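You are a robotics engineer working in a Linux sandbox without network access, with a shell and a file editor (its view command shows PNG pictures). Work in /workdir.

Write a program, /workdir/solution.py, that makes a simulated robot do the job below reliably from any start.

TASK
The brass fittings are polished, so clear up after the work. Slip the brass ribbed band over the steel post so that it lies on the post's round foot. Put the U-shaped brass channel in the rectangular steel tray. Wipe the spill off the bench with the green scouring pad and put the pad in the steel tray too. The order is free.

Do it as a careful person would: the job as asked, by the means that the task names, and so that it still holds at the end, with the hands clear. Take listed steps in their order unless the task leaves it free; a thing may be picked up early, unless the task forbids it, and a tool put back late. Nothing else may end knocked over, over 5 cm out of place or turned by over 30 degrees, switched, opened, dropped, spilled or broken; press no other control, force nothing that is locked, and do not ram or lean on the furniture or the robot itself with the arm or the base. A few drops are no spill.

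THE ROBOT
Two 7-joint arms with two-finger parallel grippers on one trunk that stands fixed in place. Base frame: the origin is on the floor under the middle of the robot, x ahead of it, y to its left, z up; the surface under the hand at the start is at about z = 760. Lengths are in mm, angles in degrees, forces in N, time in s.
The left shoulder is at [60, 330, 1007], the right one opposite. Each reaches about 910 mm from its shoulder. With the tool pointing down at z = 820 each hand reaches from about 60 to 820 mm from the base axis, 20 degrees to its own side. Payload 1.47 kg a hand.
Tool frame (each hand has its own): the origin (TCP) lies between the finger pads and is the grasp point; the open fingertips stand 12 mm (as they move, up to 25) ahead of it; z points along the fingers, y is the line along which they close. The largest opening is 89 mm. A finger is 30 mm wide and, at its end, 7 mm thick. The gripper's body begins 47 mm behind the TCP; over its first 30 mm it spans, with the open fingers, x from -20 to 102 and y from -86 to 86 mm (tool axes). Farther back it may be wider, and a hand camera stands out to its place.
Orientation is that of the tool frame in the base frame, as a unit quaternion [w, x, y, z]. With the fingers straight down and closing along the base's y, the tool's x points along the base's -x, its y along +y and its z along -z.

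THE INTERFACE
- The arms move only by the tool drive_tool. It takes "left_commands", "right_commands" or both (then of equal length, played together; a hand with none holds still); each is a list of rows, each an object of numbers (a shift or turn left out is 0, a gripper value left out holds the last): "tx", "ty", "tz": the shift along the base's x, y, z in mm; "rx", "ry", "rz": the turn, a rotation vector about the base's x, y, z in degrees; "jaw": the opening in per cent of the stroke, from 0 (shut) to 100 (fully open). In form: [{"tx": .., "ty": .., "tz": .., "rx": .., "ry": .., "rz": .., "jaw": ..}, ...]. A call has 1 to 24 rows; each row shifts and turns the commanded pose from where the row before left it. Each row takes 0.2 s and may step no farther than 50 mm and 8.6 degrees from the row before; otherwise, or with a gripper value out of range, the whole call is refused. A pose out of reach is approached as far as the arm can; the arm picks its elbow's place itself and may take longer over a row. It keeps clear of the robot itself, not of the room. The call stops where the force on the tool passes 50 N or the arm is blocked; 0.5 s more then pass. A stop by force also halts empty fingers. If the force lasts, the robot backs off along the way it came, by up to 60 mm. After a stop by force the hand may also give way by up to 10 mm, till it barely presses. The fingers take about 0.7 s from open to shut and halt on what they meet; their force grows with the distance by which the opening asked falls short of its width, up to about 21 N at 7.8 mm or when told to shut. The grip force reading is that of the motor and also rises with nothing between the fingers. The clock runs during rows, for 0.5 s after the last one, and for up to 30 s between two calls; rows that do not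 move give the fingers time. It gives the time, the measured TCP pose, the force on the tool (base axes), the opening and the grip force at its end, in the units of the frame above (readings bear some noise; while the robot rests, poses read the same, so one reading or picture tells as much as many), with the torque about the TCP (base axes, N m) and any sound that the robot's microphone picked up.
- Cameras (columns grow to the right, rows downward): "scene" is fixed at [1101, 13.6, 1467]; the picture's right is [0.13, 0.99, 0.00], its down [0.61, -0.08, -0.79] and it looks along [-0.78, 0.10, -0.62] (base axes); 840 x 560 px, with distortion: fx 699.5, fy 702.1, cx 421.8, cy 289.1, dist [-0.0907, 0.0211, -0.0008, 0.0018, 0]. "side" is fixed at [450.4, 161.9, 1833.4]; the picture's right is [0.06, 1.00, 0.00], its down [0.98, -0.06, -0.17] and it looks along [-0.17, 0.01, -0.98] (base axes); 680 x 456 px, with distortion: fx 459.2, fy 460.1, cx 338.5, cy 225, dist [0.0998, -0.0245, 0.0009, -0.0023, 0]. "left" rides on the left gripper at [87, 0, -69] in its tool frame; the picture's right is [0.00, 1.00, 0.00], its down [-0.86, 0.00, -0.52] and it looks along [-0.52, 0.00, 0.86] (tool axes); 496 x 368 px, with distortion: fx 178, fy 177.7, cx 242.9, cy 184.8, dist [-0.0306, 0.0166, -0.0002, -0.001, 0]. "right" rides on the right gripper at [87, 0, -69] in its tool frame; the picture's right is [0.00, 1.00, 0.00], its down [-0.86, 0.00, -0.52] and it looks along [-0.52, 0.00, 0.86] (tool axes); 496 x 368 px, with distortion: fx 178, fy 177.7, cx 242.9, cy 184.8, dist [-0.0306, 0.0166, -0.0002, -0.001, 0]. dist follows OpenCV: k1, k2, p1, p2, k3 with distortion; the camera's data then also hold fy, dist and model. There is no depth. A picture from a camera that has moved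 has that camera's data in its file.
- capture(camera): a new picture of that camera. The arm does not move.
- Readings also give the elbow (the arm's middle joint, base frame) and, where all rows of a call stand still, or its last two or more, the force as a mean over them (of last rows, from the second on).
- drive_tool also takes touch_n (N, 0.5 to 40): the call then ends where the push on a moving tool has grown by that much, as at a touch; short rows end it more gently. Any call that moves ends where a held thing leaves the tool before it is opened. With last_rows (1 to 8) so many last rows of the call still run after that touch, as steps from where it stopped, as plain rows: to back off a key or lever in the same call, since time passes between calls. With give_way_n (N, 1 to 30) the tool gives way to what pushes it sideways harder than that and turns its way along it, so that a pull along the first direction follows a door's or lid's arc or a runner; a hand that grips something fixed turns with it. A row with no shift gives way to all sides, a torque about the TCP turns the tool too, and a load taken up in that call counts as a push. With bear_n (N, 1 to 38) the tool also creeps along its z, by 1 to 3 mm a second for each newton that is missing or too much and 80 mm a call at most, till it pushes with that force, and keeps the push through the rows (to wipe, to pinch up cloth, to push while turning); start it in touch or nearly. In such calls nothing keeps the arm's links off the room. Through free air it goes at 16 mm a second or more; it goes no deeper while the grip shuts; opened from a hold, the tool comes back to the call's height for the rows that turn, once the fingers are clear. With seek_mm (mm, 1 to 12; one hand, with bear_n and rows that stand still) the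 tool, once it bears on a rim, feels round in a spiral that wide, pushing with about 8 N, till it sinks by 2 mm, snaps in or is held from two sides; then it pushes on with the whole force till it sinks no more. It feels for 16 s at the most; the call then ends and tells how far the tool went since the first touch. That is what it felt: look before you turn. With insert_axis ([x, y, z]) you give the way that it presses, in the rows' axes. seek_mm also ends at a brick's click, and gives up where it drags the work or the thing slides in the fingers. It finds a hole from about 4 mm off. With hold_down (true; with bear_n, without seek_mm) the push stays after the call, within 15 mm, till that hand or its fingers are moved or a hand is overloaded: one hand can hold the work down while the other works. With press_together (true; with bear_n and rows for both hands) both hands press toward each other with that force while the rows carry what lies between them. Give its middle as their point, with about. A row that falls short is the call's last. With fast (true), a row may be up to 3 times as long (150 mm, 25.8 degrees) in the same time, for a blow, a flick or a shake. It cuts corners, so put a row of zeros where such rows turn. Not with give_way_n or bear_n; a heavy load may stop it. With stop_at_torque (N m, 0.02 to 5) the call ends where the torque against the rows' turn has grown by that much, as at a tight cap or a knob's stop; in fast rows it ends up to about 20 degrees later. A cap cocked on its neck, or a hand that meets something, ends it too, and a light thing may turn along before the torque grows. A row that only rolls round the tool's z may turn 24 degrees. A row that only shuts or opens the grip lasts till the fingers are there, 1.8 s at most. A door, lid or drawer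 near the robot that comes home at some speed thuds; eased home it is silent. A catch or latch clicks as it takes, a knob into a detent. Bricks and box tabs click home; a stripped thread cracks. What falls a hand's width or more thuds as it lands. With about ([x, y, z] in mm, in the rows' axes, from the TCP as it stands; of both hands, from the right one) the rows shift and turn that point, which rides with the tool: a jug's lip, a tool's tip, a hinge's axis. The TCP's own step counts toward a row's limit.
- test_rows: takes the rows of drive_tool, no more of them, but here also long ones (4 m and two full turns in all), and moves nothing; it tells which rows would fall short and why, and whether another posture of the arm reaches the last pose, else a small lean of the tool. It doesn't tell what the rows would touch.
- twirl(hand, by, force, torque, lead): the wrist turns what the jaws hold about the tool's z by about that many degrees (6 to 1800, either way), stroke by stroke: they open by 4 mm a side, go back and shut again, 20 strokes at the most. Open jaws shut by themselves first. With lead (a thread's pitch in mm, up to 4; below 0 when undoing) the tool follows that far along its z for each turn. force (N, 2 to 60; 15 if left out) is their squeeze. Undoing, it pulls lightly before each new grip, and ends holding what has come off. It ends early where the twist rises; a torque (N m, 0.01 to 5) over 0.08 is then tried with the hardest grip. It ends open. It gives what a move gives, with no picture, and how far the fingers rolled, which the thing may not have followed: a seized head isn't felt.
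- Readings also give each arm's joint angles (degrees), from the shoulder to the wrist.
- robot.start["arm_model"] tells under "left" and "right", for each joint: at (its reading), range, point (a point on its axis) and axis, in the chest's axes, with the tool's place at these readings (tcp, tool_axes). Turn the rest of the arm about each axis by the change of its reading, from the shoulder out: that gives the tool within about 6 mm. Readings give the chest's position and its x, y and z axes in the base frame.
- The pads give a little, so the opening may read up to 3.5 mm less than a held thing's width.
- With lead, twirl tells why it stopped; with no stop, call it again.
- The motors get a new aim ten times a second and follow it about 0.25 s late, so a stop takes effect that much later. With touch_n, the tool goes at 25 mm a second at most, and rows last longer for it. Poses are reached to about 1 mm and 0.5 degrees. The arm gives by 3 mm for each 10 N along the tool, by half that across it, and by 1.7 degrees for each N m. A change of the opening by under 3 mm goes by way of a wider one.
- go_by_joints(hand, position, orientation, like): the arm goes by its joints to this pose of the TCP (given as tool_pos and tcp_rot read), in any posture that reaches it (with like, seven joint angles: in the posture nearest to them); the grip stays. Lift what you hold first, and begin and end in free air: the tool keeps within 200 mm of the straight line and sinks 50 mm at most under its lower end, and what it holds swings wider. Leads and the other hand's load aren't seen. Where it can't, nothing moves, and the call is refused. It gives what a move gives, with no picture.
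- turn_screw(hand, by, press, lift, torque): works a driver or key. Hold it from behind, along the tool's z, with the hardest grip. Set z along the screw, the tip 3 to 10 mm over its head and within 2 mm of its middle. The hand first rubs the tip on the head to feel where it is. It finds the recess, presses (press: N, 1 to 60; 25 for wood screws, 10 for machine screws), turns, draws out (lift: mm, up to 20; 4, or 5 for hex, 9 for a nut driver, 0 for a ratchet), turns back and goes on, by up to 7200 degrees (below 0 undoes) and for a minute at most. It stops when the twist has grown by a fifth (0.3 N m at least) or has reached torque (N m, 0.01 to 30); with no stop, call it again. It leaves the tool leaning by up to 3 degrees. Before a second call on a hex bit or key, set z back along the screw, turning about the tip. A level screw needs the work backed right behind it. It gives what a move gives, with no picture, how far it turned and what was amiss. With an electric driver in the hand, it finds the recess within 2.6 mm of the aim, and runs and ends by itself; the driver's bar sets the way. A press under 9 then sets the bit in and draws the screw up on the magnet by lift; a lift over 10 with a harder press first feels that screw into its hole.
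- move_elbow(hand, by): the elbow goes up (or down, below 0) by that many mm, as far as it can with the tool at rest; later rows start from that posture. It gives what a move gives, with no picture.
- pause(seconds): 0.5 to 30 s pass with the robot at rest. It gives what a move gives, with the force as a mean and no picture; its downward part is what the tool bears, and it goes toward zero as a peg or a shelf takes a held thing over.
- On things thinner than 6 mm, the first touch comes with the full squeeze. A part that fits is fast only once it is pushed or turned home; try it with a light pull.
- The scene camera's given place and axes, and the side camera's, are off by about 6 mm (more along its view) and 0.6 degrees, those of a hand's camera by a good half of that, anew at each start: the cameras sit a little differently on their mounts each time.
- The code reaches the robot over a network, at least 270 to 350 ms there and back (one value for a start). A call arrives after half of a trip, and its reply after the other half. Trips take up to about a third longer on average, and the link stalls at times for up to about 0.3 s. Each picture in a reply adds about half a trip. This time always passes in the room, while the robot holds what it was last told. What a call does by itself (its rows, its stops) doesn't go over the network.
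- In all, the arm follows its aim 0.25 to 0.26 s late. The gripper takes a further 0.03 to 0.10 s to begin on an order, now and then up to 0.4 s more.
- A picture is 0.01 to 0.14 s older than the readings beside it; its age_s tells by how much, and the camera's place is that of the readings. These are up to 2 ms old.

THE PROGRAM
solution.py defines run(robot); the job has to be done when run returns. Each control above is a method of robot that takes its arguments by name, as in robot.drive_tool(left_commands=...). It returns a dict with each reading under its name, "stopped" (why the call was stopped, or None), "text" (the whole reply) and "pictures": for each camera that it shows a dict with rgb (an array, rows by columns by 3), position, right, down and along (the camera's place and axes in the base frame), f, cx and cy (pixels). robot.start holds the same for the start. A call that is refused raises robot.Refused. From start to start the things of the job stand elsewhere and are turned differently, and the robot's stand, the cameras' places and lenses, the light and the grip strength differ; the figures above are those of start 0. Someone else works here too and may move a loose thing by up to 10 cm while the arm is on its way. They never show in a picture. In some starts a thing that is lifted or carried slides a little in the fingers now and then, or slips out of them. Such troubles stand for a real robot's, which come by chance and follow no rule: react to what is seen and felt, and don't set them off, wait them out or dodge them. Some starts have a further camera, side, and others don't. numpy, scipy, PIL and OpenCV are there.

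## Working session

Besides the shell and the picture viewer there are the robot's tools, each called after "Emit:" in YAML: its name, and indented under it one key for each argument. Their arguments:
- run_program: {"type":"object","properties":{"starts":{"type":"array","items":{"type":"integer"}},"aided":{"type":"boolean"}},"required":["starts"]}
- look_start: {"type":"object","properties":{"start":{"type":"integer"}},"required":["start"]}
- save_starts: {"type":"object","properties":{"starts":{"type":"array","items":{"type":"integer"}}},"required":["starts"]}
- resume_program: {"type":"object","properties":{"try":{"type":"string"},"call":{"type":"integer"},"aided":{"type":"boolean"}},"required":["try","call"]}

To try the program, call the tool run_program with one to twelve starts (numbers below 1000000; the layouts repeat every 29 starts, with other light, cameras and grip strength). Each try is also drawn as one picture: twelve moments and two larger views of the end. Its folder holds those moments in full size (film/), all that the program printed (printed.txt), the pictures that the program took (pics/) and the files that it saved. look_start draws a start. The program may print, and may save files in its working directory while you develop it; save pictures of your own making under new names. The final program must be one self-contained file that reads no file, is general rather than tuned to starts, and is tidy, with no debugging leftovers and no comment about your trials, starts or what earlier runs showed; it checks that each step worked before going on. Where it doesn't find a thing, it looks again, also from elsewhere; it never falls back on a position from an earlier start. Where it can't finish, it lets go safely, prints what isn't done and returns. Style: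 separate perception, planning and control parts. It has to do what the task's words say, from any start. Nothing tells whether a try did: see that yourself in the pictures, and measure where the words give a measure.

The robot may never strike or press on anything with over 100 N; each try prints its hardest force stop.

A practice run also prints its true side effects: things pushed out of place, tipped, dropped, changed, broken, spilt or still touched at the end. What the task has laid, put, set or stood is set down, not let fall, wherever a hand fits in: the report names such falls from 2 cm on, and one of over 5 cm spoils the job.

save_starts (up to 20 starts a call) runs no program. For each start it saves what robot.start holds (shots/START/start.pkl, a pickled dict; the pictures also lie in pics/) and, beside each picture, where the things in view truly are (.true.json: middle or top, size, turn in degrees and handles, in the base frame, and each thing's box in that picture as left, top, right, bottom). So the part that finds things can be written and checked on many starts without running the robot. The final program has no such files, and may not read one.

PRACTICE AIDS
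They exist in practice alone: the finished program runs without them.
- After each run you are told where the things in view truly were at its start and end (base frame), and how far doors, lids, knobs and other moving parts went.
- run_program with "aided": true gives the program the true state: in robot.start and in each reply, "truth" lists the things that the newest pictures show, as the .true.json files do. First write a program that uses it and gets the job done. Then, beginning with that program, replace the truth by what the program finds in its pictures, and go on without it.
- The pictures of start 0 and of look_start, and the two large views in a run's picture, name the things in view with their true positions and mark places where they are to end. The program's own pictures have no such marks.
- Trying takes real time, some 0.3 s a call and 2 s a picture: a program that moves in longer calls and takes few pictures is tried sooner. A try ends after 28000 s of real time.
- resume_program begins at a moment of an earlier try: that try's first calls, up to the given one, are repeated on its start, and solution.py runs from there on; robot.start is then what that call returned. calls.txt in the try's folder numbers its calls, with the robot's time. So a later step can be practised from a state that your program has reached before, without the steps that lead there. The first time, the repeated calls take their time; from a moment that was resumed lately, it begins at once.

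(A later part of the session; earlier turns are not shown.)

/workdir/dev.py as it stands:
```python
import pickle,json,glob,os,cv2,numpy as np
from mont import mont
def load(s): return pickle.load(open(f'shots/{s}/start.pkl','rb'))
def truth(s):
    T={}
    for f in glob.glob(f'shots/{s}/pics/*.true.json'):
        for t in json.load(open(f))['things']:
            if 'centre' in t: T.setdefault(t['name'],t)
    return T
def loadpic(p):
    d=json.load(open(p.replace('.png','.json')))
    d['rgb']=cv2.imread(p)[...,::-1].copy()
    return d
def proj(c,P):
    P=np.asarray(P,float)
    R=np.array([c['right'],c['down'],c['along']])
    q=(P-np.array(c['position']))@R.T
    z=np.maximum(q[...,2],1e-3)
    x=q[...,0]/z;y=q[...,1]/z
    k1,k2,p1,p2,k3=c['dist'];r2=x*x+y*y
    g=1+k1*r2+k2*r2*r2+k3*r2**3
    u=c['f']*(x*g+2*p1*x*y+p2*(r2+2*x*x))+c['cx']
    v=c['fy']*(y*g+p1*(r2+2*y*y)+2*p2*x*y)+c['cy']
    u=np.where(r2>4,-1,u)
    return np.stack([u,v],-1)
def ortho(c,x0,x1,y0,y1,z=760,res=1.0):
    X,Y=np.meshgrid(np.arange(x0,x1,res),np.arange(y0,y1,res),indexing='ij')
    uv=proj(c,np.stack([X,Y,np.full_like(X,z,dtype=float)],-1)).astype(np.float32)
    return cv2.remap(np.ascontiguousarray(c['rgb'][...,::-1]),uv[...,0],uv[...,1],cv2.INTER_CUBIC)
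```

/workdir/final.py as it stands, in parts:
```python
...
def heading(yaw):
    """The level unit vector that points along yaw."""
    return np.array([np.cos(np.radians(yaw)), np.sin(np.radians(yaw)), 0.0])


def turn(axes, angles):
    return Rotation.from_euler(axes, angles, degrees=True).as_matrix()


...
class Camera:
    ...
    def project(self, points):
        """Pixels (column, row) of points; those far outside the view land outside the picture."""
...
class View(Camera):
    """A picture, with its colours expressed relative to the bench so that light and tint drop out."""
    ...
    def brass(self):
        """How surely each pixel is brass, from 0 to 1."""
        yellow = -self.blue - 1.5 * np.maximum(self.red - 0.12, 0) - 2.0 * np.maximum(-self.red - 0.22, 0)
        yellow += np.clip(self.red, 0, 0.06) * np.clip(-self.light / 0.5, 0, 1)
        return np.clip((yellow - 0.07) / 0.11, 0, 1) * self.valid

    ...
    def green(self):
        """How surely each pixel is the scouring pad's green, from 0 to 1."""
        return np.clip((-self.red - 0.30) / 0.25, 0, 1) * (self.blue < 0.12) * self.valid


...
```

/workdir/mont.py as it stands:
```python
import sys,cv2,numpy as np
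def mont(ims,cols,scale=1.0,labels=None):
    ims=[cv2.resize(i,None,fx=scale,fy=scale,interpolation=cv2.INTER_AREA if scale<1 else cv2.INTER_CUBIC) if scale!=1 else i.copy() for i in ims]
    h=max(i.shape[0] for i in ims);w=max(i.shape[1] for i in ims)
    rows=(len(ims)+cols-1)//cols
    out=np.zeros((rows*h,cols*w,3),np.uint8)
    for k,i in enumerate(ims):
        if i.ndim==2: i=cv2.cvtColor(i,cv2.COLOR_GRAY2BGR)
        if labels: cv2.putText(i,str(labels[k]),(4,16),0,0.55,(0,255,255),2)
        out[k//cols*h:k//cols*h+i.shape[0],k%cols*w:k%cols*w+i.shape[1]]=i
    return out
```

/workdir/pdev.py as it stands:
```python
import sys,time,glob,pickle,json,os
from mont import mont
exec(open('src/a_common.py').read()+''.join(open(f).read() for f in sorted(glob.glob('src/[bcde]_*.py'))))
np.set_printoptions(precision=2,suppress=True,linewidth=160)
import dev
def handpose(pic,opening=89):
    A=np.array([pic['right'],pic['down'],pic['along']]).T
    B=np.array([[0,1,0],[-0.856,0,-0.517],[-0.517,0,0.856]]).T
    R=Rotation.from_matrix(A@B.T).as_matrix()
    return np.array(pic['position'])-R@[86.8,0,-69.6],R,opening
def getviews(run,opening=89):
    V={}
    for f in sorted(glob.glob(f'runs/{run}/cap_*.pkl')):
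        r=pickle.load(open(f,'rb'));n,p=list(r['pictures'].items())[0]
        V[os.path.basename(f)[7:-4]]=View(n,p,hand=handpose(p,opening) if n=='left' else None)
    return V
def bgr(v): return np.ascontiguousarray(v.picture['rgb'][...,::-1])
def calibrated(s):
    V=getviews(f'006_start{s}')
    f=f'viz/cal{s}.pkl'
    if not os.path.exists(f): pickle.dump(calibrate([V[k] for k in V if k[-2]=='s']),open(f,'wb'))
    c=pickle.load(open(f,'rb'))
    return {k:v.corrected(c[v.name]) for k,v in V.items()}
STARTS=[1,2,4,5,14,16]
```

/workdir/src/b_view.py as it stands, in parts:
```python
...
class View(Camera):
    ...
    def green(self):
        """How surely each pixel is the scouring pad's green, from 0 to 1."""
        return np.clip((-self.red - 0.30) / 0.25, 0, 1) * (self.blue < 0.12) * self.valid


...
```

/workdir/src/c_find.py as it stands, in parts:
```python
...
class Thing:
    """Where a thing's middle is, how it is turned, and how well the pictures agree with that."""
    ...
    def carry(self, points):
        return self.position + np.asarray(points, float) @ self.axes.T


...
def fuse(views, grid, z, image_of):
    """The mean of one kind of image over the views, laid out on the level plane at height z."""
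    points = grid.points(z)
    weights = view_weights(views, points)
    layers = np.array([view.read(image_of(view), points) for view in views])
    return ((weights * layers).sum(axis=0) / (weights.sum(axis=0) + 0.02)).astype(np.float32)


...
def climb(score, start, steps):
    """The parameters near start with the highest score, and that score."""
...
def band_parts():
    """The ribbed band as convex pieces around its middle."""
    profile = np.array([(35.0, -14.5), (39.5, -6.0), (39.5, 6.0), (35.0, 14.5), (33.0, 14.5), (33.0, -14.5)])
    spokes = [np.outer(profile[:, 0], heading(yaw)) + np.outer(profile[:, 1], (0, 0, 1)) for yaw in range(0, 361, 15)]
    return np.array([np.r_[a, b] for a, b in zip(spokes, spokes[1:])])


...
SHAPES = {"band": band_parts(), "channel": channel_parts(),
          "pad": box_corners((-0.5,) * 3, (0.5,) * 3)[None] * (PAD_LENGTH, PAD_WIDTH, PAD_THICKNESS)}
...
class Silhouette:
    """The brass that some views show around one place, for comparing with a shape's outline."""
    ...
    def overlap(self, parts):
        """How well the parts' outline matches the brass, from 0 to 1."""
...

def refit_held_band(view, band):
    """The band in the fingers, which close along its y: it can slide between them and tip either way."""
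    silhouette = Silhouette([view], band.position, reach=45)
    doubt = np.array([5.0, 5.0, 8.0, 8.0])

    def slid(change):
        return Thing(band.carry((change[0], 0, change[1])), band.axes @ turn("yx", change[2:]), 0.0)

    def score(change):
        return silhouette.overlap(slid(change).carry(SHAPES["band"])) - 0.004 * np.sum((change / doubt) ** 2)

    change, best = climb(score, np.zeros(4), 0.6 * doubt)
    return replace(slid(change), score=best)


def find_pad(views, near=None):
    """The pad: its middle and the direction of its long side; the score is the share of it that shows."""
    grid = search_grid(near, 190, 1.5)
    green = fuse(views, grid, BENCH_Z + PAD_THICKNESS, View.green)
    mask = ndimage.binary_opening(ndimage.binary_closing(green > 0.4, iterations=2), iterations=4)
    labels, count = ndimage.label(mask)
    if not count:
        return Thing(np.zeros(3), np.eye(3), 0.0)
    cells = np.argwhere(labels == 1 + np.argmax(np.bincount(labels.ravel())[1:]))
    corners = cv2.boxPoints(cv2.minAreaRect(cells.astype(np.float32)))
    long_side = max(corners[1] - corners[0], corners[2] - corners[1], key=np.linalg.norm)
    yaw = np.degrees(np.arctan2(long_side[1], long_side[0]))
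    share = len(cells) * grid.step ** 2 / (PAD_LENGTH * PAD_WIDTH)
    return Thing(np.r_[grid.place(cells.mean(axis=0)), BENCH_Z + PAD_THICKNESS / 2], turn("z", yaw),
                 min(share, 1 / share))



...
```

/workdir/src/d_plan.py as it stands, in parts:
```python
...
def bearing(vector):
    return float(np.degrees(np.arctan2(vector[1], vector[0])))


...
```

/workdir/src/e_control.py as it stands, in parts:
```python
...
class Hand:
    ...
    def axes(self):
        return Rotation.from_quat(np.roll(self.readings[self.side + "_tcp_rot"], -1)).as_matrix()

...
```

View /workdir/runs/007_start0/film.png

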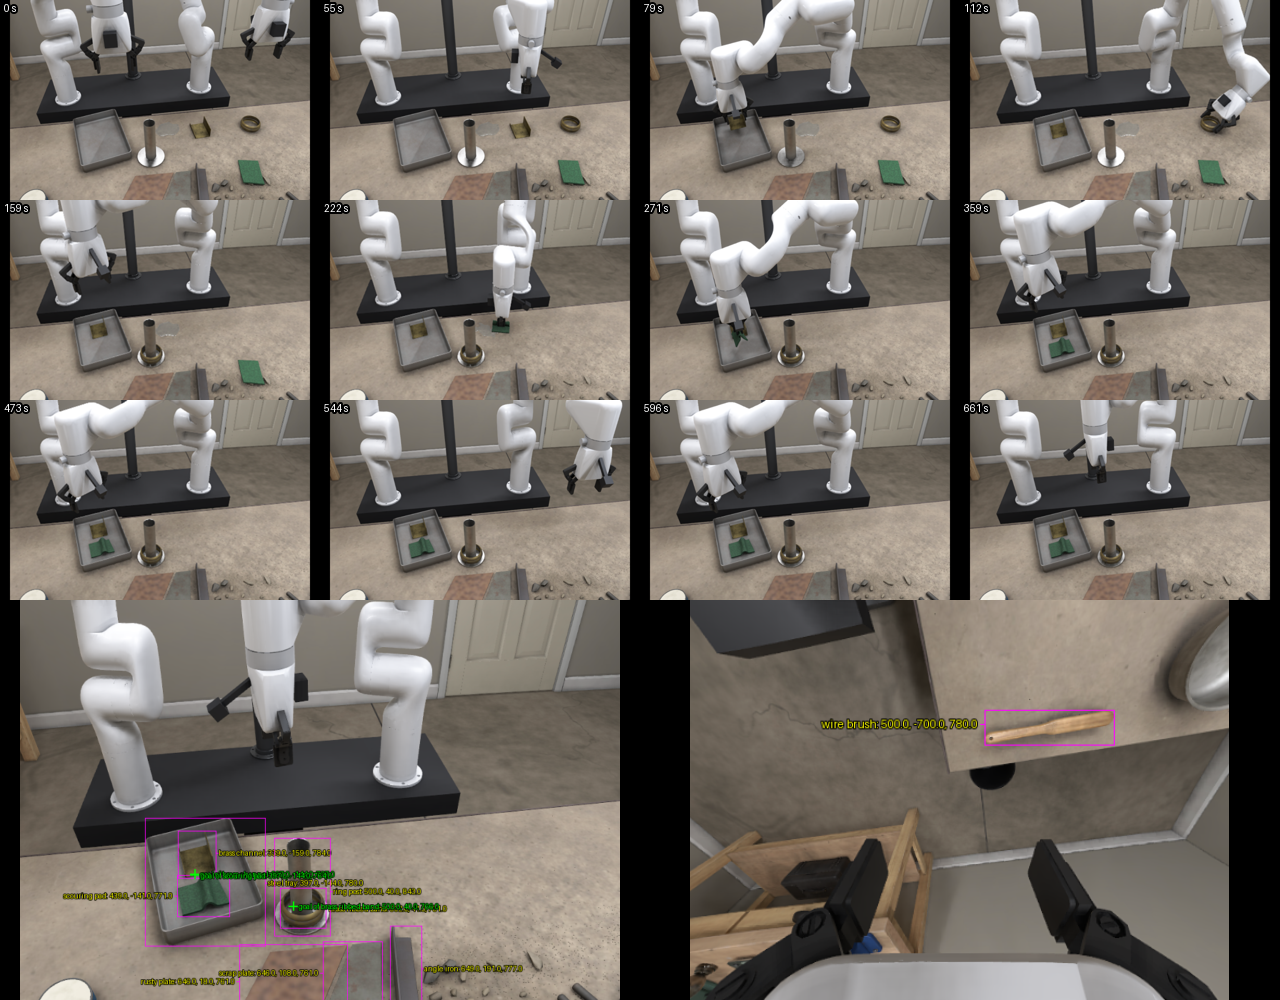

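```bash
cd /workdir; sed -n 151,260p runs/007_start0/log.txt | cut -c1-190 | grep -v "drive [0-9]*   \[" | grep -v "bear_n"; cat > vv.py <<'E'
from pdev import *
def loadview(f):
    n,p,h,c=pickle.load(open(f,'rb'))
    return View(n,p,np.zeros(6) if c is None else c,h)
def view(run,n): return loadview(glob.glob(f'runs/{run}/v_{n:03d}_*.pkl')[0])
if __name__=='__main__':
    run=sys.argv[1];ns=[int(a) for a in sys.argv[2].split(',')]
    ims=[cv2.resize(bgr(view(run,n)),(496,368),interpolation=cv2.INTER_AREA) for n in ns]
    cv2.imwrite('viz/a.png',mont(ims,3,1,ns))
E
ls runs/007_start0 | grep v_ | tr '\n' ' '
```

```text
   plan_inspection [0.0s] Pose(([347.7,  46.7, 875. ]), yaw=-104.99999999999999, tilt=0.0)
   plan_route [0.0s] [Pose(([347.7,  46.7, 875. ]), yaw=-104.99999999999999, tilt=0.0)]
104 capture left
      TRUTH scouring pad [349.0, 44.0, 836.0] None
   wet 491 seen 1.00
   plan_strokes [0.5s] [Pose(([421.8, 115. , 792. ]), yaw=(-134.99999999999997), tilt=(0.0)), Pose(([381.7,  61.5, 792. ]), yaw=(-134.99999999999997), tilt=(0.0)), Pose(([405.9,  79.6, 792. 
   plan_route [0.0s] [Pose(([421.8, 115. , 875. ]), yaw=(-134.99999999999997), tilt=(0.0))]
106 t=254 drive 19 {'touch_n': 4.0}  [422.2 113.6 794.6] F [ 0.8 -0.5  2.3] op 9.3 15.5 [ 10  10  21 138  -6  33  80] stopped in row 18 (left hand): the force on the tool changed by as much 
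   plan_inspection [0.0s] Pose(([347.7,  46.7, 875. ]), yaw=-104.99999999999999, tilt=0.0)
   plan_route [0.0s] [Pose(([347.7,  46.7, 875. ]), yaw=-104.99999999999999, tilt=0.0)]
113 capture left
      TRUTH scouring pad [350.0, 47.0, 839.0] None
   wet 12 seen 1.00
   plan_tray_place [1.0s] Pose(([ 436.4, -134.7,  796. ]), yaw=-166.46829909722163, tilt=0.0)
   plan_route [0.0s] [Pose(([ 436.4, -134.7,  875. ]), yaw=-166.46829909722163, tilt=0.0)]
115 capture left
      TRUTH scouring pad [437.0, -139.0, 839.0] None
116 capture scene
   find tray [ 398.  -144.5  764. ] yaw 13 up 1.00 s=0.47 ERR [  1.   -0.5 -16. ] -1 [2.6s]
117 t=278 drive 19 {'touch_n': 4.0}  [ 438.7 -136.2  798.3] F [ 0.6 -1.   2.9] op 9.3 15.8 [ 27  40  30  94 -24  52  80] stopped in row 18 (left hand): the force on the tool changed by as mu
118 t=280 drive 1  [49.438202247191015] [ 437.1 -135.1  797.3] F [-0.2 -0.5  0.1] op 43.8 0.1 [ 27  40  30  94 -24  52  80] 
122 capture left
      TRUTH scouring pad [439.0, -141.0, 771.0] None
   find_pad [ 436.3 -139.1  763.5] yaw -83 up 1.00 s=0.39 ERR [-2.7  1.9 -7.5] -83
   find pad None [0.0s]
SETBACK the pad doesn't show in the tray
124 t=288 drive 1  [100.0] [ 435.2 -137.5 1060.3] F [-0.2  0.2 -0.1] op 88.6 0.1 [ 30  30  33  66 -16  89  73] 
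125 t=291 go_by 0   [ 481.4  519.1 1060.4] F [ 0.1 -1.5 -0.6] op 88.6 0.0 [-20  -4  -4 106   0  78 136] 
126 capture left
128 capture left
130 capture left
132 capture left
134 capture left
135 capture scene
   find post [500.1  39.1 766. ] yaw 0 up 1.00 s=0.68 ERR [  0.1  -0.9 -77. ] -90 [0.9s]
   find tray [ 397.5 -144.4  764. ] yaw 13 up 1.00 s=0.54 ERR [  0.5  -0.4 -16. ] -1 [4.9s]
   find band [500.5  40.2 780.5] yaw 0 up 1.00 s=0.84 ERR [-1.5 -0.8 -0.5] -25 [1.2s]
   find channel [ 338.  -159.2  784. ] yaw 15 up 1.00 s=0.94 ERR [-1.  -0.2  0. ] 1 [2.0s]
   find_pad [ 438.8 -152.5  763.5] yaw 20 up 1.00 s=0.38 ERR [ -0.2 -11.5  -7.5] 20
   find pad None [1.0s]
   spill (1925.0, array([ 337.6, -280.5,  760. ])) edge 276.0
137 capture left
139 capture left
141 capture left
144 capture left
   find post [500.   39.3 766. ] yaw 0 up 1.00 s=0.70 ERR [  0.   -0.7 -77. ] -90 [1.5s]
   find tray [ 397.3 -143.7  764. ] yaw 14 up 1.00 s=0.54 ERR [  0.3   0.3 -16. ] -0 [5.4s]
   find band [501.6  40.9 780.5] yaw 0 up 1.00 s=0.81 ERR [-0.4 -0.1 -0.5] -25 [1.8s]
   find channel [ 338.5 -161.2  784. ] yaw 14 up 1.00 s=0.94 ERR [-0.5 -2.2  0. ] 0 [2.8s]
   find_pad [ 439.4 -149.9  763.5] yaw -77 up 1.00 s=0.42 ERR [ 0.4 -8.9 -7.5] -77
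   find pad [ 439.4 -149.9  763.5] yaw -77 up 1.00 s=0.42 ERR [ 0.4 -8.9 -7.5] -77 [1.8s]
   spill (3656.25, array([ 372.8, -268.9,  760. ])) edge 276.0
146 capture left
   find_pad [ 439.5 -141.2  763.5] yaw -80 up 1.00 s=0.48 ERR [ 0.5 -0.2 -7.5] -80
   find pad [ 439.5 -141.2  763.5] yaw -80 up 1.00 s=0.48 ERR [ 0.5 -0.2 -7.5] -80 [0.0s]
147 capture scene
   find post [500.9  39.2 766. ] yaw 0 up 1.00 s=0.78 ERR [  0.9  -0.8 -77. ] -90 [0.1s]
   plan_pad_grasp [0.0s] Grasp(pose=Pose(([ 437.5, -129.3,  794.4]), yaw=-170.21758270263672, tilt=0.0), opening=44.0, width=10.5)
148 t=361 drive 1  [49.438202247191015] [ 441.2 -149.6  992.6] F [ 0.2  0.1 -0.9] op 43.7 0.1 [ 35  30  24  74 -12  78  96] 
153 capture left
   find_pad [ 439.8 -141.1  763.5] yaw -78 up 1.00 s=0.58 ERR [ 0.8 -0.1 -7.5] -78
156 capture left
   find_pad [ 439.3 -143.   763.5] yaw -79 up 1.00 s=0.47 ERR [ 0.3 -2.  -7.5] -79
   find pad [ 439.3 -143.   763.5] yaw -79 up 1.00 s=0.47 ERR [ 0.3 -2.  -7.5] -79 [0.0s]
157 capture scene
   find post [500.7  39.2 766. ] yaw 0 up 1.00 s=0.78 ERR [  0.7  -0.8 -77. ] -90 [0.1s]
   plan_pad_grasp [0.1s] Grasp(pose=Pose(([ 436.9, -131.2,  794.4]), yaw=-168.69005584716797, tilt=0.0), opening=44.0, width=10.5)
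158 t=374 drive 1  [49.438202247191015] [ 439.  -142.1  991.9] F [-0.7  0.3  0.4] op 43.7 0.0 [ 34  28  24  77 -11  77  96] 
164 capture left
   find_pad [ 438.  -139.7  763.5] yaw -79 up 1.00 s=0.58 ERR [-1.   1.3 -7.5] -79
v_004_left.pkl v_006_left.pkl v_008_left.pkl v_010_left.pkl v_012_left.pkl v_013_scene.pkl v_015_left.pkl v_016_scene.pkl v_022_left.pkl v_027_left.pkl v_028_scene.pkl v_034_left.pkl v_036_left.pkl v_037_scene.pkl v_042_left.pkl v_048_left.pkl v_049_scene.pkl v_051_left.pkl v_060_left.pkl v_064_left.pkl v_066_left.pkl v_068_left.pkl v_070_left.pkl v_072_left.pkl v_073_scene.pkl v_075_left.pkl v_076_scene.pkl v_083_left.pkl v_090_left.pkl v_104_left.pkl v_113_left.pkl v_115_left.pkl v_116_scene.pkl v_122_left.pkl v_126_left.pkl v_128_left.pkl v_130_left.pkl v_132_left.pkl v_134_left.pkl v_135_scene.pkl v_137_left.pkl v_139_left.pkl v_141_left.pkl v_144_left.pkl v_146_left.pkl v_147_scene.pkl v_153_left.pkl v_156_left.pkl v_157_scene.pkl v_164_left.pkl v_167_left.pkl v_168_scene.pkl v_174_left.pkl v_178_left.pkl v_180_left.pkl v_182_left.pkl v_184_left.pkl v_186_left.pkl v_187_scene.pkl v_189_left.pkl v_191_left.pkl v_193_left.pkl v_196_left.pkl v_198_left.pkl v_199_scene.pkl v_205_left.pkl v_208_left.pkl v_212_left.pkl v_214_left.pkl v_216_left.pkl v_218_left.pkl v_220_left.pkl v_221_scene.pkl v_223_left.pkl v_227_left.pkl v_229_left.pkl v_231_left.pkl v_233_left.pkl v_235_left.pkl v_236_scene.pkl v_238_left.pkl v_240_left.pkl v_242_left.pkl v_245_left.pkl v_247_left.pkl v_248_scene.pkl v_254_left.pkl v_257_left.pkl v_261_left.pkl v_263_left.pkl v_265_left.pkl v_267_left.pkl v_269_left.pkl v_270_scene.pkl v_272_left.pkl v_274_left.pkl v_276_left.pkl v_279_left.pkl 
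```

```bash
cd /workdir; python3 vv.py 007_start0 42,48,51,60,90,104,113,122,153
```

```text
(no output)
```

View /workdir/viz/a.png

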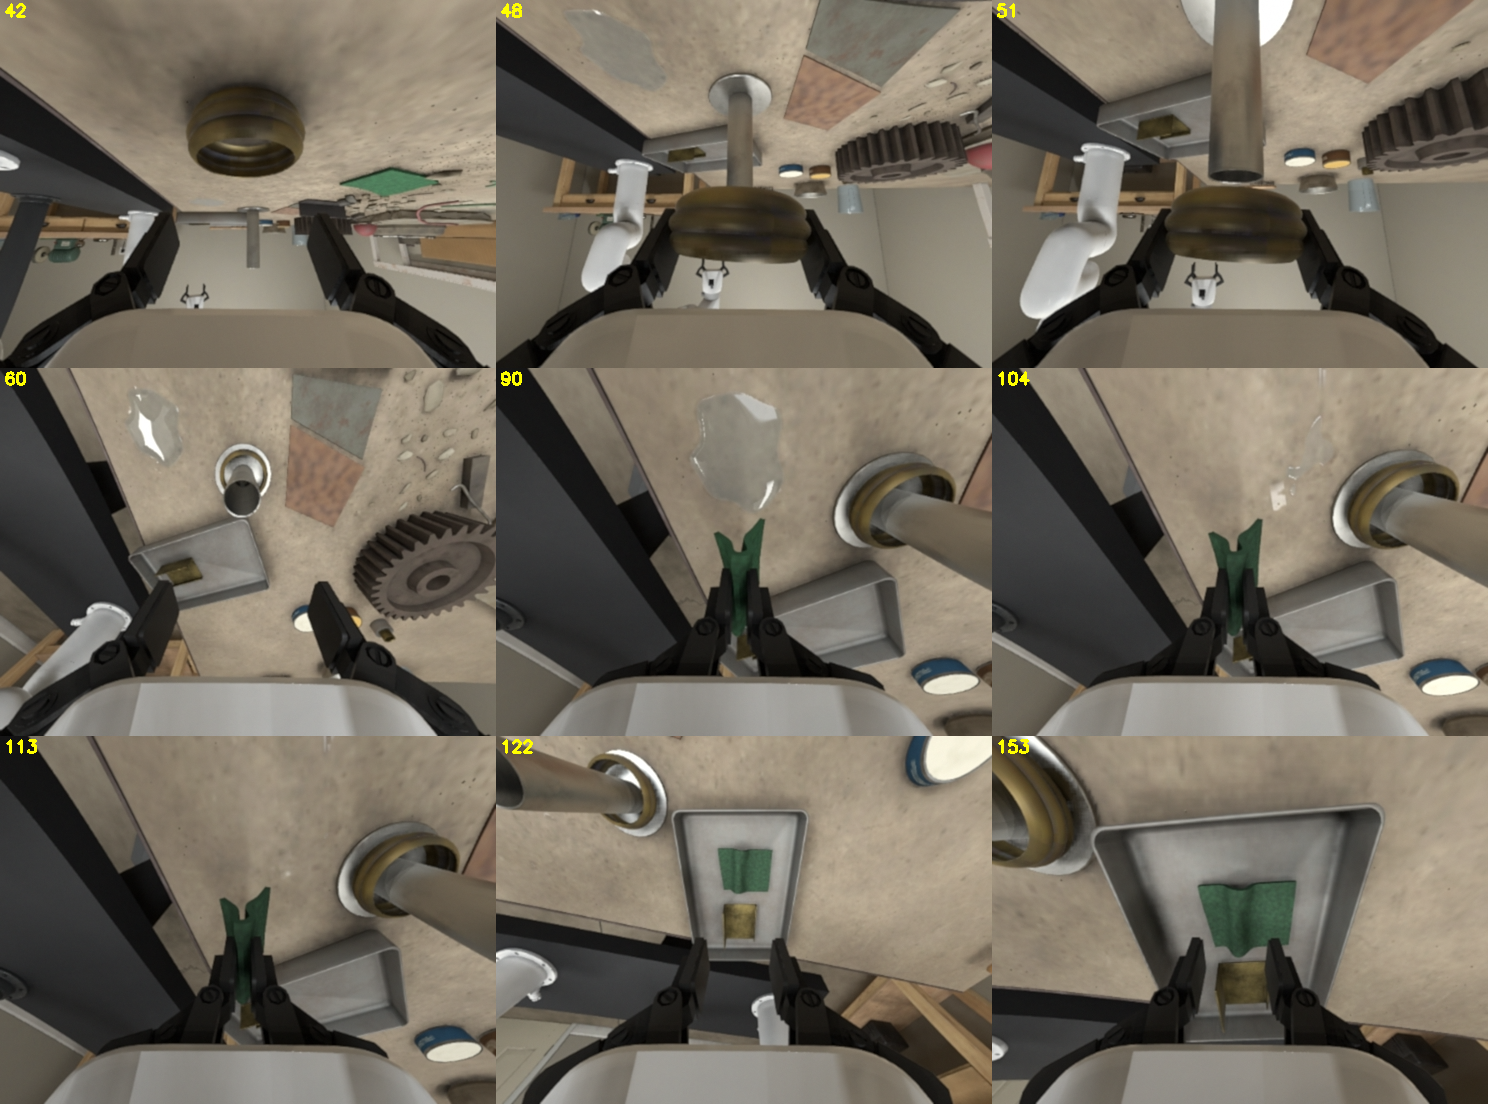

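```bash
cd /workdir; grep -n -B3 -A1 "held\|refit band" runs/007_start16/log.txt | cut -c1-170; cat > t6.py <<'E'
from vv import *
ims=[]
G=lambda a,k:np.clip(128+a*k,0,255).astype(np.uint8)
for n in (122,153,75,130):
    v=view('007_start0',n); ims+=[bgr(v),G(v.red,250),G(v.blue,250)]
cv2.imwrite('viz/a.png',mont(ims,3,1))
v=view('007_start0',153);print(v.red[160:200,270:290].mean(),v.blue[160:200,270:290].mean(),v.light[160:200,270:290].mean(),v.red[160:200,225:245].mean(),v.blue[160:200,225:245].mean())
v=view('007_start0',83);m=v.green()>0.5;print(v.red[m].mean(),v.blue[m].mean(),v.light[m].mean())
E
python3 t6.py
```

```text
70-44 t=117 drive 3   [377.9 576.2 844.6] F [ 1.  -0.2 -0.1] op 89.0 0.0 [-64  20  10 117  27  77  33] 
71-45 t=119 drive 2   [378.1 577.9 842. ] F [-0.2  0.6 -0.8] op 89.0 0.0 [-64  21  10 116  27  76  32] 
72-46 capture left
73:   refit band [378.  575.9 774.5] yaw 2 up 1.00 s=0.88 ERR [ 1.  -1.1 -0.5] -18
74-47 t=123 drive 13 {'touch_n': 4.0}  [377.8 578.6 779.5] F [0.5 0.1 0.8] op 89.0 0.1 [-62  28   9 117  28  69  29] stopped in row 13 (left hand): the force on the tool 
--
86-55 t=138 drive 2   [550.1  94.4 967.8] F [-1.2  1.4 -1.1] op 79.9 27.5 [-24   9  37 119  53  52  73] 
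87-56 capture left
88-      TRUTH brass ribbed band [550.0, 90.0, 961.0] -165.0
89:   held [549.9  91.8 962.3] yaw -85 up 0.99 s=0.88 ERR [-0.1  1.8  1.3] 80 moved [ 0.4  0.  -0.9] turned [-0.4 -2.9  0. ]
90-57 t=140 drive 1   [549.4  95.7 967.4] F [-0.1 -1.1 -0.5] op 79.9 28.1 [-24   9  37 119  53  52  73] 
-0.408797 -0.099531785 -0.6001646 -0.41477123 -0.10278337
-0.49077857 -0.1536476 -0.52908534
```

View /workdir/viz/a.png

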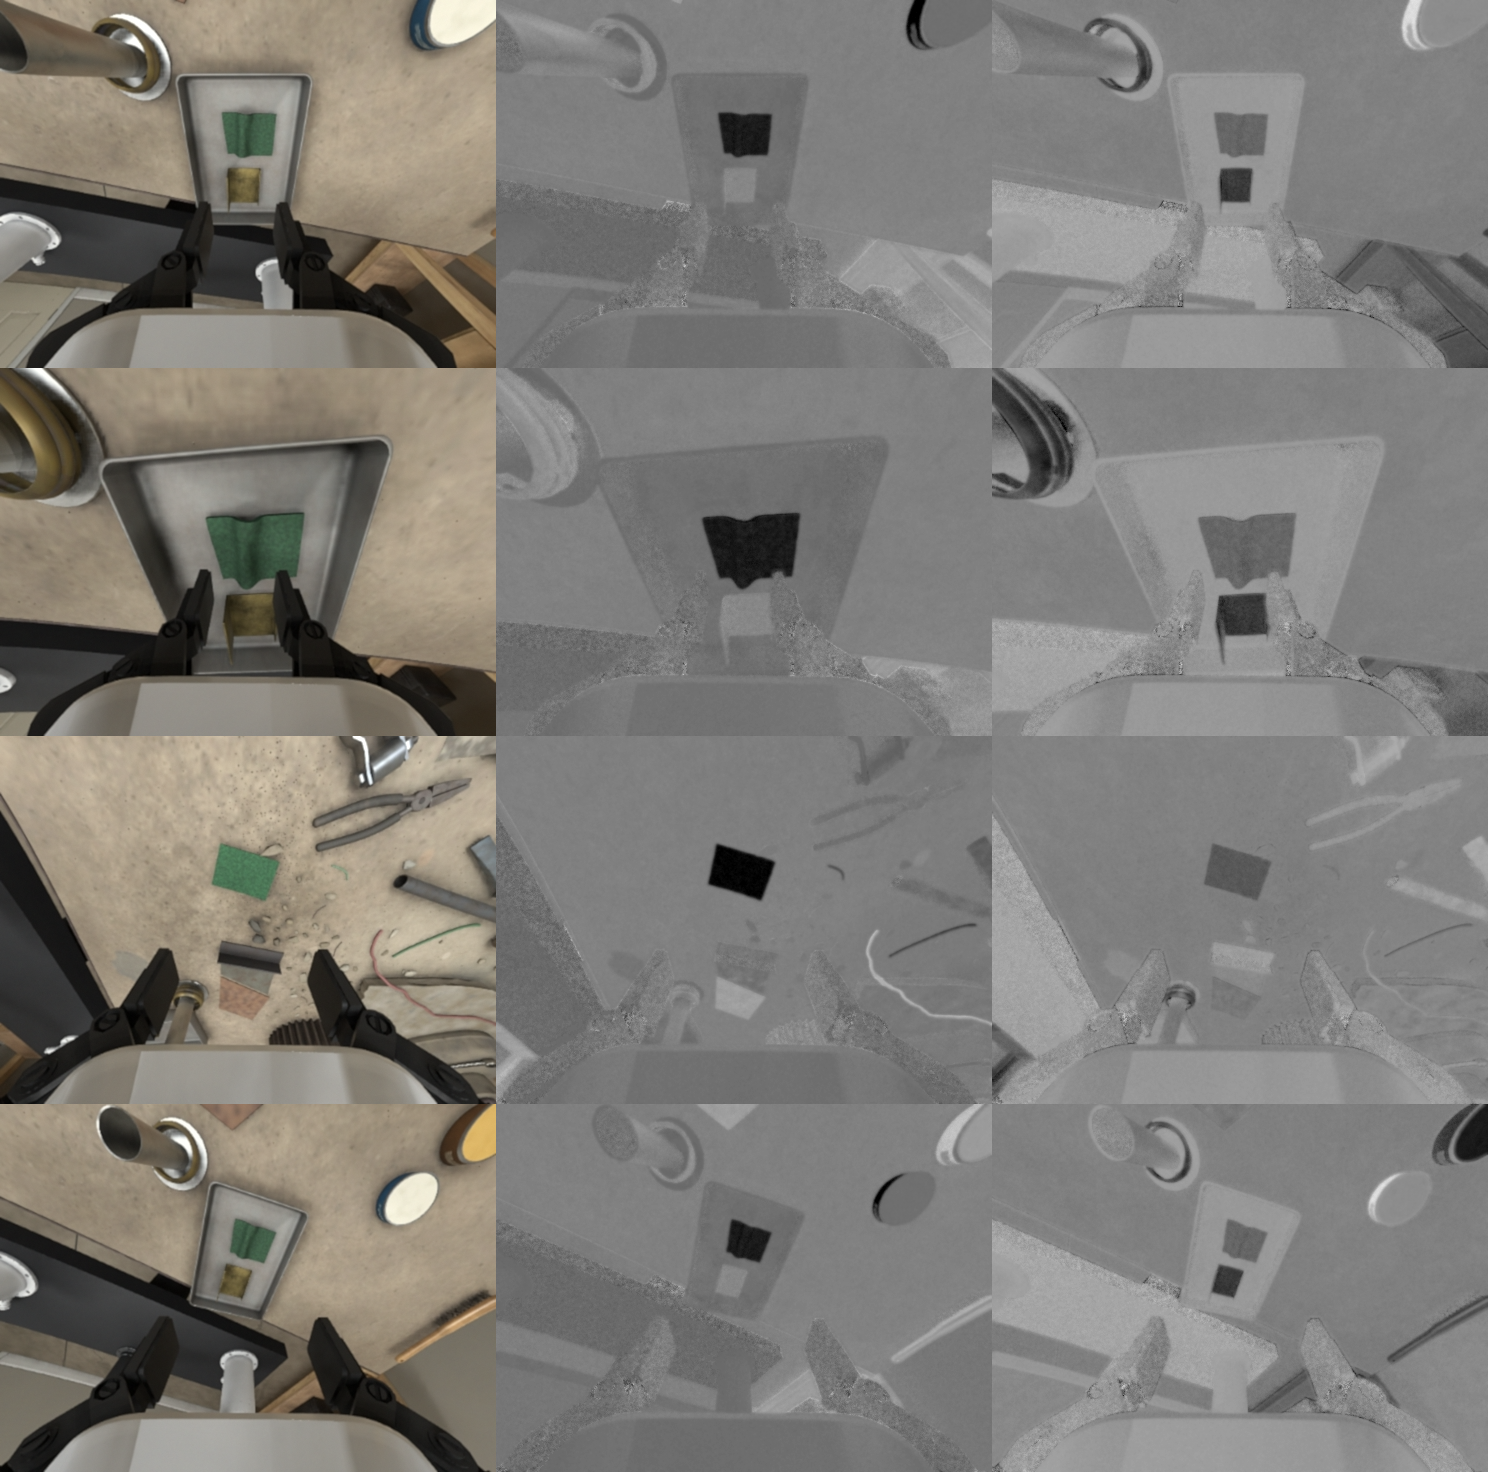

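```bash
cd /workdir; grep -n "TRUTH brass rib\|capture left" runs/007_start16/log.txt | sed -n 1,24p | tr '\n' ' '; cat > t6.py <<'E'
from vv import *
D=[('007_start0',36,(399,459,774.5),0),('007_start0',42,(399,459,774.5),0),('007_start0',48,(512,176,958),1),('007_start0',51,(500,45,959),1),('007_start16',46,(377,577,774.5),0),('007_start16',56,(550,90,961),1)]
def parts(p):
    ro,rt,ri,h,hm=p
    profile=np.array([(rt,-h),(ro,-hm),(ro,hm),(rt,h),(ri,h),(ri,-h)])
    spokes=[np.outer(profile[:,0],heading(y))+np.outer(profile[:,1],(0,0,1)) for y in range(0,361,15)]
    return np.array([np.r_[a,b] for a,b in zip(spokes,spokes[1:])])
p=np.array([39.5,35,33,14.5,6])
Ts=[]
for run,n,c,held in D:
    v=view(run,n);yaw=bearing(-v.hand[1][:,0])
    Ts.append([Silhouette([v],np.array(c,float),45),Thing(np.array(c,float),turn('ZY',(yaw,-4*held)),0),held,v])
for it in range(3):
    for T in Ts:
        sil,t,held,v=T
        f=lambda c:Thing(t.carry((0,c[0],c[1])),t.axes@turn('yx',np.array(c[2:])*held),0)
        c,sc=climb(lambda c:sil.overlap(f(c).carry(parts(p)))-1e-4*np.sum(np.square(c)),[0,0,0,0],[1,1,2,2]);T[1]=f(c);print(c,round(sc,3))
    p,sc=climb(lambda p:np.mean([sil.overlap(t.carry(parts(p))) for sil,t,_,_ in Ts]),p,[1]*5);print('p',p,sc)
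ims=[]
for sil,t,held,v in Ts:
    c=v.project(t.position);im=cv2.resize(bgr(v),None,fx=3,fy=3,interpolation=cv2.INTER_CUBIC);m=np.zeros(im.shape[:2],np.uint8)
    for q in v.project(t.carry(parts(p))): cv2.fillConvexPoly(m,cv2.convexHull((q*3+1).astype(np.int32)),255)
    im[cv2.Canny(m,50,100)>0]=(0,0,255)
    ims.append(cv2.getRectSubPix(im,(480,330),(float(c[0]*3),float(c[1]*3))));ims.append(cv2.resize(cv2.getRectSubPix((v.brass()*255).astype(np.uint8),(160,110),(float(c[0]),float(c[1]))),(480,330)))
cv2.imwrite('viz/a.png',mont(ims[2:],4,0.8))
E
python3 t6.py
```

```text
1:      TRUTH brass ribbed band [377.0, 577.0, 775.0] -160.0 10:5 capture left 12:7 capture left 14:9 capture left 16:11 capture left 18:13 capture left 29:16 capture left 39:23 capture left 48:29 capture left 57:36 capture left 62:39 capture left 72:46 capture left 81:52 capture left 82:      TRUTH brass ribbed band [539.0, 223.0, 960.0] -165.0 87:56 capture left 88:      TRUTH brass ribbed band [550.0, 90.0, 961.0] -165.0 98:65 capture left 99:      TRUTH brass ribbed band [549.0, 91.0, 781.0] -165.0 105:69 capture left 107:71 capture left 109:73 capture left 111:75 capture left 113:77 capture left 123:80 capture left [-0.41  2.29 -0.53 -0.57] 0.939
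[ 0.45  1.12 -0.17 -1.09] 0.929
[-4.39 -2.83  1.93  2.37] 0.772
[-3.8  -2.41  1.21  1.16] 0.758
[ 0.77  1.17 -0.16 -1.69] 0.886
[ 0.6   0.84 -1.82 -0.21] 0.872
p [39.19 35.02 33.01 14.95  6.25] 0.8633317021761995
[ 0.09  1.   -0.6  -0.65] 0.941
[-0.02 -0.01 -0.21  0.36] 0.929
[-0.51 -0.63  1.61  1.28] 0.783
[-0.26 -0.48  1.34  0.35] 0.768
[0.03 0.05 0.17 0.79] 0.89
[ 0.03  0.5  -0.69 -0.02] 0.874
p [39.16 35.2  32.87 15.02  6.62] 0.8646055490529286
[ 0.   -0.   -0.13 -0.07] 0.94
[ 0.04 -0.01  0.32  0.03] 0.928
[-0.47 -0.73  1.39  0.47] 0.787
[-0.87 -0.94  1.57  1.17] 0.771
[ 0.05  0.15 -0.09 -0.15] 0.891
[ 0.04  0.23 -0.53  0.13] 0.873
p [39.16 35.2  32.87 15.02  6.62] 0.8652670593534864
```

View /workdir/viz/a.png

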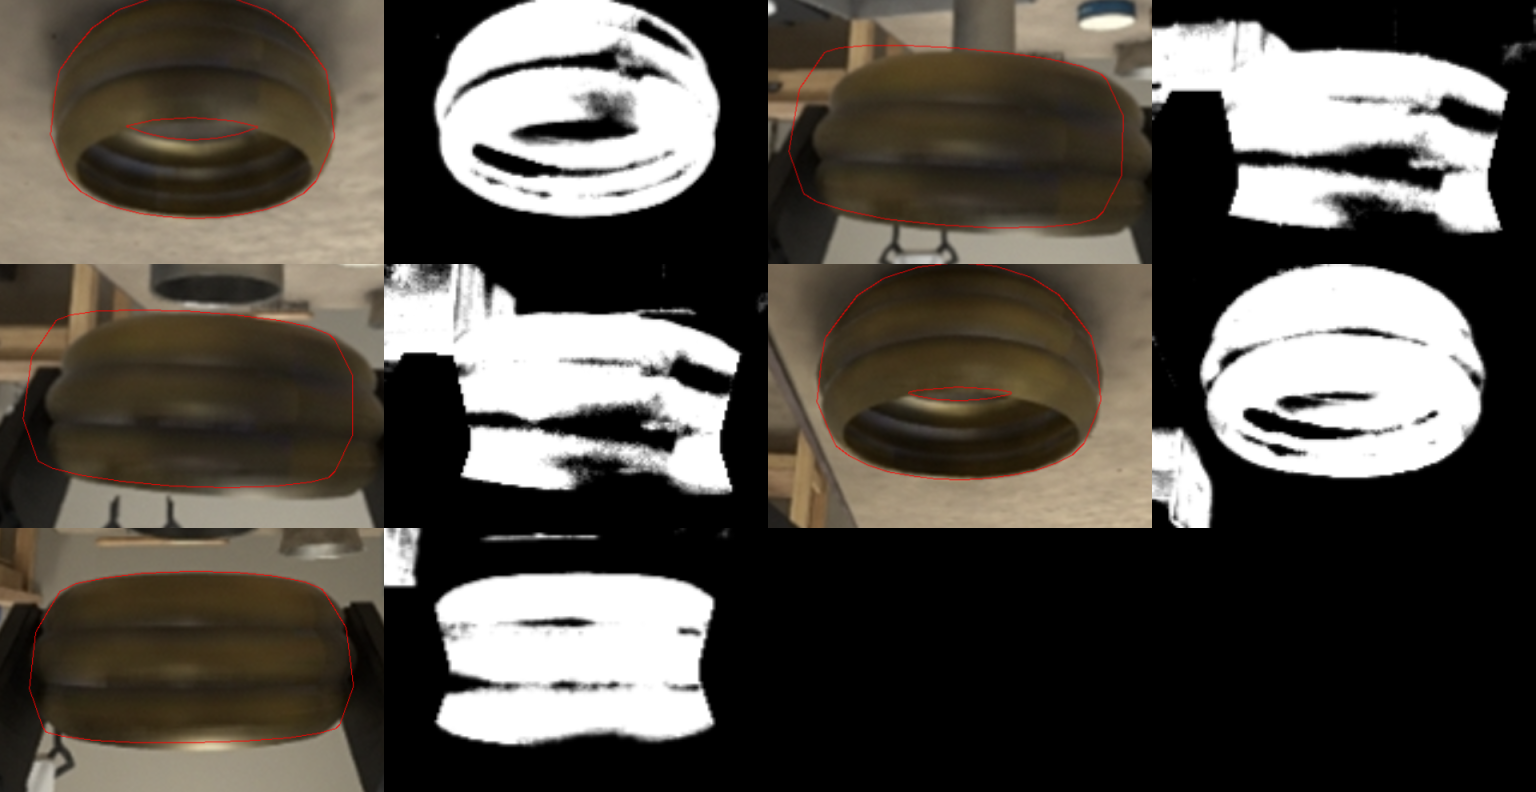

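```bash
cd /workdir; cat > t6.py <<'E'
from vv import *
G=lambda a,k:np.clip(128+a*k,0,255).astype(np.uint8)
ims=[]
for run,n in (('007_start0',51),('007_start0',48),('007_start16',56),('007_start16',52)):
    v=view(run,n);c=np.s_[150:290,90:390]
    B=lambda a:cv2.GaussianBlur(a,(0,0),1)
    ims+=[bgr(v)[c],G(B(v.red),400)[c],G(B(v.blue),250)[c],G(B(v.light)+0.6,100)[c],G(B(v.red+0.45*v.blue),600)[c]]
    print([ (a[215:245,200:290].mean().round(2),a[215:245,200:290].std().round(2)) for a in (v.red,v.blue,v.light)])
v=view('007_start0',51);print([a[185:200,160:180].mean().round(2) for a in (v.red,v.blue,v.light)])
cv2.imwrite('viz/a.png',mont(ims,5,1))
E
python3 t6.py | sed 's/np.float32//g'
```

```text
[((0.04), (0.03)), ((-0.14), (0.12)), ((-1.17), (0.17))]
[((0.05), (0.03)), ((-0.14), (0.12)), ((-1.2), (0.17))]
[((0.08), (0.03)), ((-0.27), (0.09)), ((-0.67), (0.1))]
[((0.09), (0.03)), ((-0.29), (0.09)), ((-0.93), (0.1))]
[(0.1), (-0.17), (-0.62)]
```

View /workdir/viz/a.png

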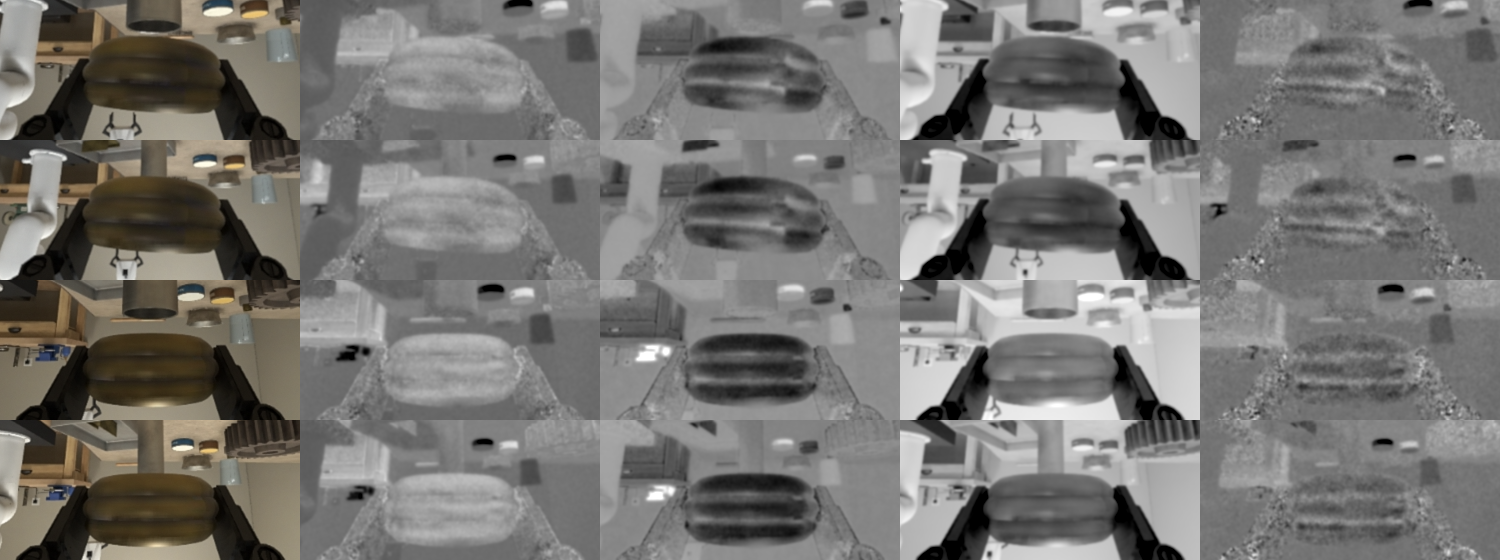

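```bash
cd /workdir; python3 - <<'E'
def sub(f,a,b,n=1):
    s=open(f).read(); assert a in s,(f,a); open(f,'w').write(s.replace(a,b))
def between(f,a,b,new):
    s=open(f).read(); i=s.index(a); j=s.index(b,i); open(f,'w').write(s[:i]+new+s[j:])
sub('src/b_view.py',"np.clip((-self.red - 0.30) / 0.25, 0, 1) * (self.blue < 0.12)","np.clip((-self.red - 0.21) / 0.15, 0, 1) * (self.blue < 0.08)")
sub('src/c_find.py',"[(35.0, -14.5), (39.5, -6.0), (39.5, 6.0), (35.0, 14.5), (33.0, 14.5), (33.0, -14.5)]","[(35.0, -14.5), (39.2, -6.5), (39.2, 6.5), (35.0, 14.5), (33.0, 14.5), (33.0, -14.5)]")
between('src/c_find.py','def refit_held_band','def find_pad','''def refit_held_band(view, band):
    """The band in the fingers, by its dark outline; it can slide between them, along its x and z, and tip."""
    shade = cv2.GaussianBlur(view.light + view.blue, (0, 0), 0.8)
    doubt = np.array([5.0, 5.0, 8.0, 8.0])

    def slid(change):
        return Thing(band.carry((change[0], 0, change[1])), band.axes @ turn("yx", change[2:]), 0.0)

    def read(image, pixels):
        return ndimage.map_coordinates(image, pixels[:, ::-1].T, order=1, mode="nearest")

    def contrast(change, depth):
        corners = view.project(slid(change).carry(SHAPES["band"].reshape(-1, 3)))
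        corners = corners[cv2.convexHull(corners.astype(np.float32), returnPoints=False)[:, 0]]
        sides = np.repeat(np.roll(corners, -1, axis=0) - corners, 4, axis=0)
        pixels = np.repeat(corners, 4, axis=0) + sides * np.tile([[0.125], [0.375], [0.625], [0.875]], (len(corners), 1))
        lengths = np.linalg.norm(sides, axis=1) + 1e-9
        outward = depth * sides[:, ::-1] * (1, -1) / lengths[:, None]
        weights = lengths * read(view.valid, pixels)
        steps = np.tanh(read(shade, pixels + outward) - read(shade, pixels - outward))
        return float(weights @ steps / (weights.sum() + 1)) - 0.01 * np.sum((change / doubt) ** 2)

    fits = []
    for start in ((0, 0, 0, 0), (0, 8, 0, 0), (0, -8, 0, 0), (8, 0, 0, 0), (-8, 0, 0, 0)):
        coarse, _ = climb(lambda c: contrast(c, 7) + contrast(c, 3), start, 0.6 * doubt)
        fits.append(climb(lambda c: contrast(c, 1.5), coarse, 0.2 * doubt))
    change, score = max(fits, key=lambda fit: fit[1])
    return replace(slid(change), score=score)


''')
E
cat > t6.py <<'E'
from vv import *
D=[('007_start0',48,(512,176,958),1),('007_start0',51,(500,45,959),1),('007_start16',52,(539,223,960),1),('007_start16',56,(550,90,961),1)]
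ims=[]
rng=np.random.default_rng(0)
for run,n,c,held in D:
    v=view(run,n);yaw=bearing(-v.hand[1][:,0])
    t=Thing(np.array(c,float),turn('ZY',(yaw,-4)),0)
    for k in range(4):
        d=rng.normal(size=4)*(4,4,5,5)*(k>0);t0=time.time()
        r=refit_held_band(v,Thing(t.carry((d[0],0,d[1])),t.axes@turn('yx',d[2:]),0))
        print(n,d,'err',(r.position-t.position)@t.axes,Rotation.from_matrix(t.axes.T@r.axes).as_rotvec(degrees=True),round(r.score,2),round(time.time()-t0,1))
    c=v.project(t.position);im=cv2.resize(bgr(v),None,fx=3,fy=3,interpolation=cv2.INTER_CUBIC);m=np.zeros(im.shape[:2],np.uint8)
    for q in v.project(r.carry(SHAPES['band'])): cv2.fillConvexPoly(m,cv2.convexHull((q*3+1).astype(np.int32)),255)
    im[cv2.Canny(m,50,100)>0]=(0,0,255)
    ims.append(cv2.getRectSubPix(im,(480,330),(float(c[0]*3),float(c[1]*3))))
cv2.imwrite('viz/a.png',mont(ims,4,0.8))
E
python3 t6.py
```

```text
48 [ 0. -0.  0.  0.] err [-1.35 -0.    3.26] [ 2.82 -9.13 -0.22] 0.52 0.7
48 [-2.14  1.45  6.52  4.74] err [-3.36 -0.07  2.26] [ 2.8  -4.91  0.1 ] 0.51 0.7
48 [-2.81 -5.06 -3.12  0.21] err [-3.48 -0.03  2.36] [ 2.75 -5.13  0.02] 0.51 0.7
48 [-9.3  -0.88 -6.23 -3.66] err [-3.78  0.23  2.75] [ 2.53 -5.86  0.54] 0.51 0.5
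51 [-0. -0.  0.  0.] err [-4.49 -0.    2.44] [ 2.52 -5.41 -0.12] 0.53 0.8
51 [-0.51  5.47 -3.33  1.76] err [-1.78  0.07  3.26] [ 2.85 -9.45 -0.17] 0.56 0.7
51 [ 3.61  0.38 -3.72 -4.61] err [-4.51  0.17  2.53] [ 2.66 -5.56  0.34] 0.51 0.9
51 [-1.83  0.88 -5.05 -1.05] err [-1.91  0.04  3.25] [ 2.85 -9.38  0.11] 0.56 0.8
52 [-0.  0.  0.  0.] err [-3.51  0.    3.27] [-0.39 -4.19  0.01] 0.57 0.7
52 [-2.62 -0.52  3.92  7.47] err [-4.04 -0.41  2.57] [-0.39 -2.77  0.55] 0.55 0.7
52 [-5.04  6.06  6.73  3.91] err [-3.69  0.19  3.23] [-0.42 -4.09  0.53] 0.56 0.9
52 [ 1.06 -1.26  7.29  9.8 ] err [-3.76 -0.54  1.89] [-0.12 -1.39  1.27] 0.53 0.7
56 [ 0.  0.  0. -0.] err [-3.1  -0.    1.83] [-0.04 -3.02  0.  ] 0.6 0.7
56 [-0.02  2.63 -6.44  1.98] err [-3.14  0.02  2.16] [-0.04 -3.7  -0.23] 0.6 0.7
56 [ 1.72  2.78 -5.92 -3.31] err [-3.01 -0.03  2.2 ] [-0.2  -3.84  0.33] 0.59 0.7
56 [-1.75 -4.68  8.7  -2.48] err [-2.89  0.25  1.06] [ 0.18 -1.52 -0.41] 0.57 0.6
```

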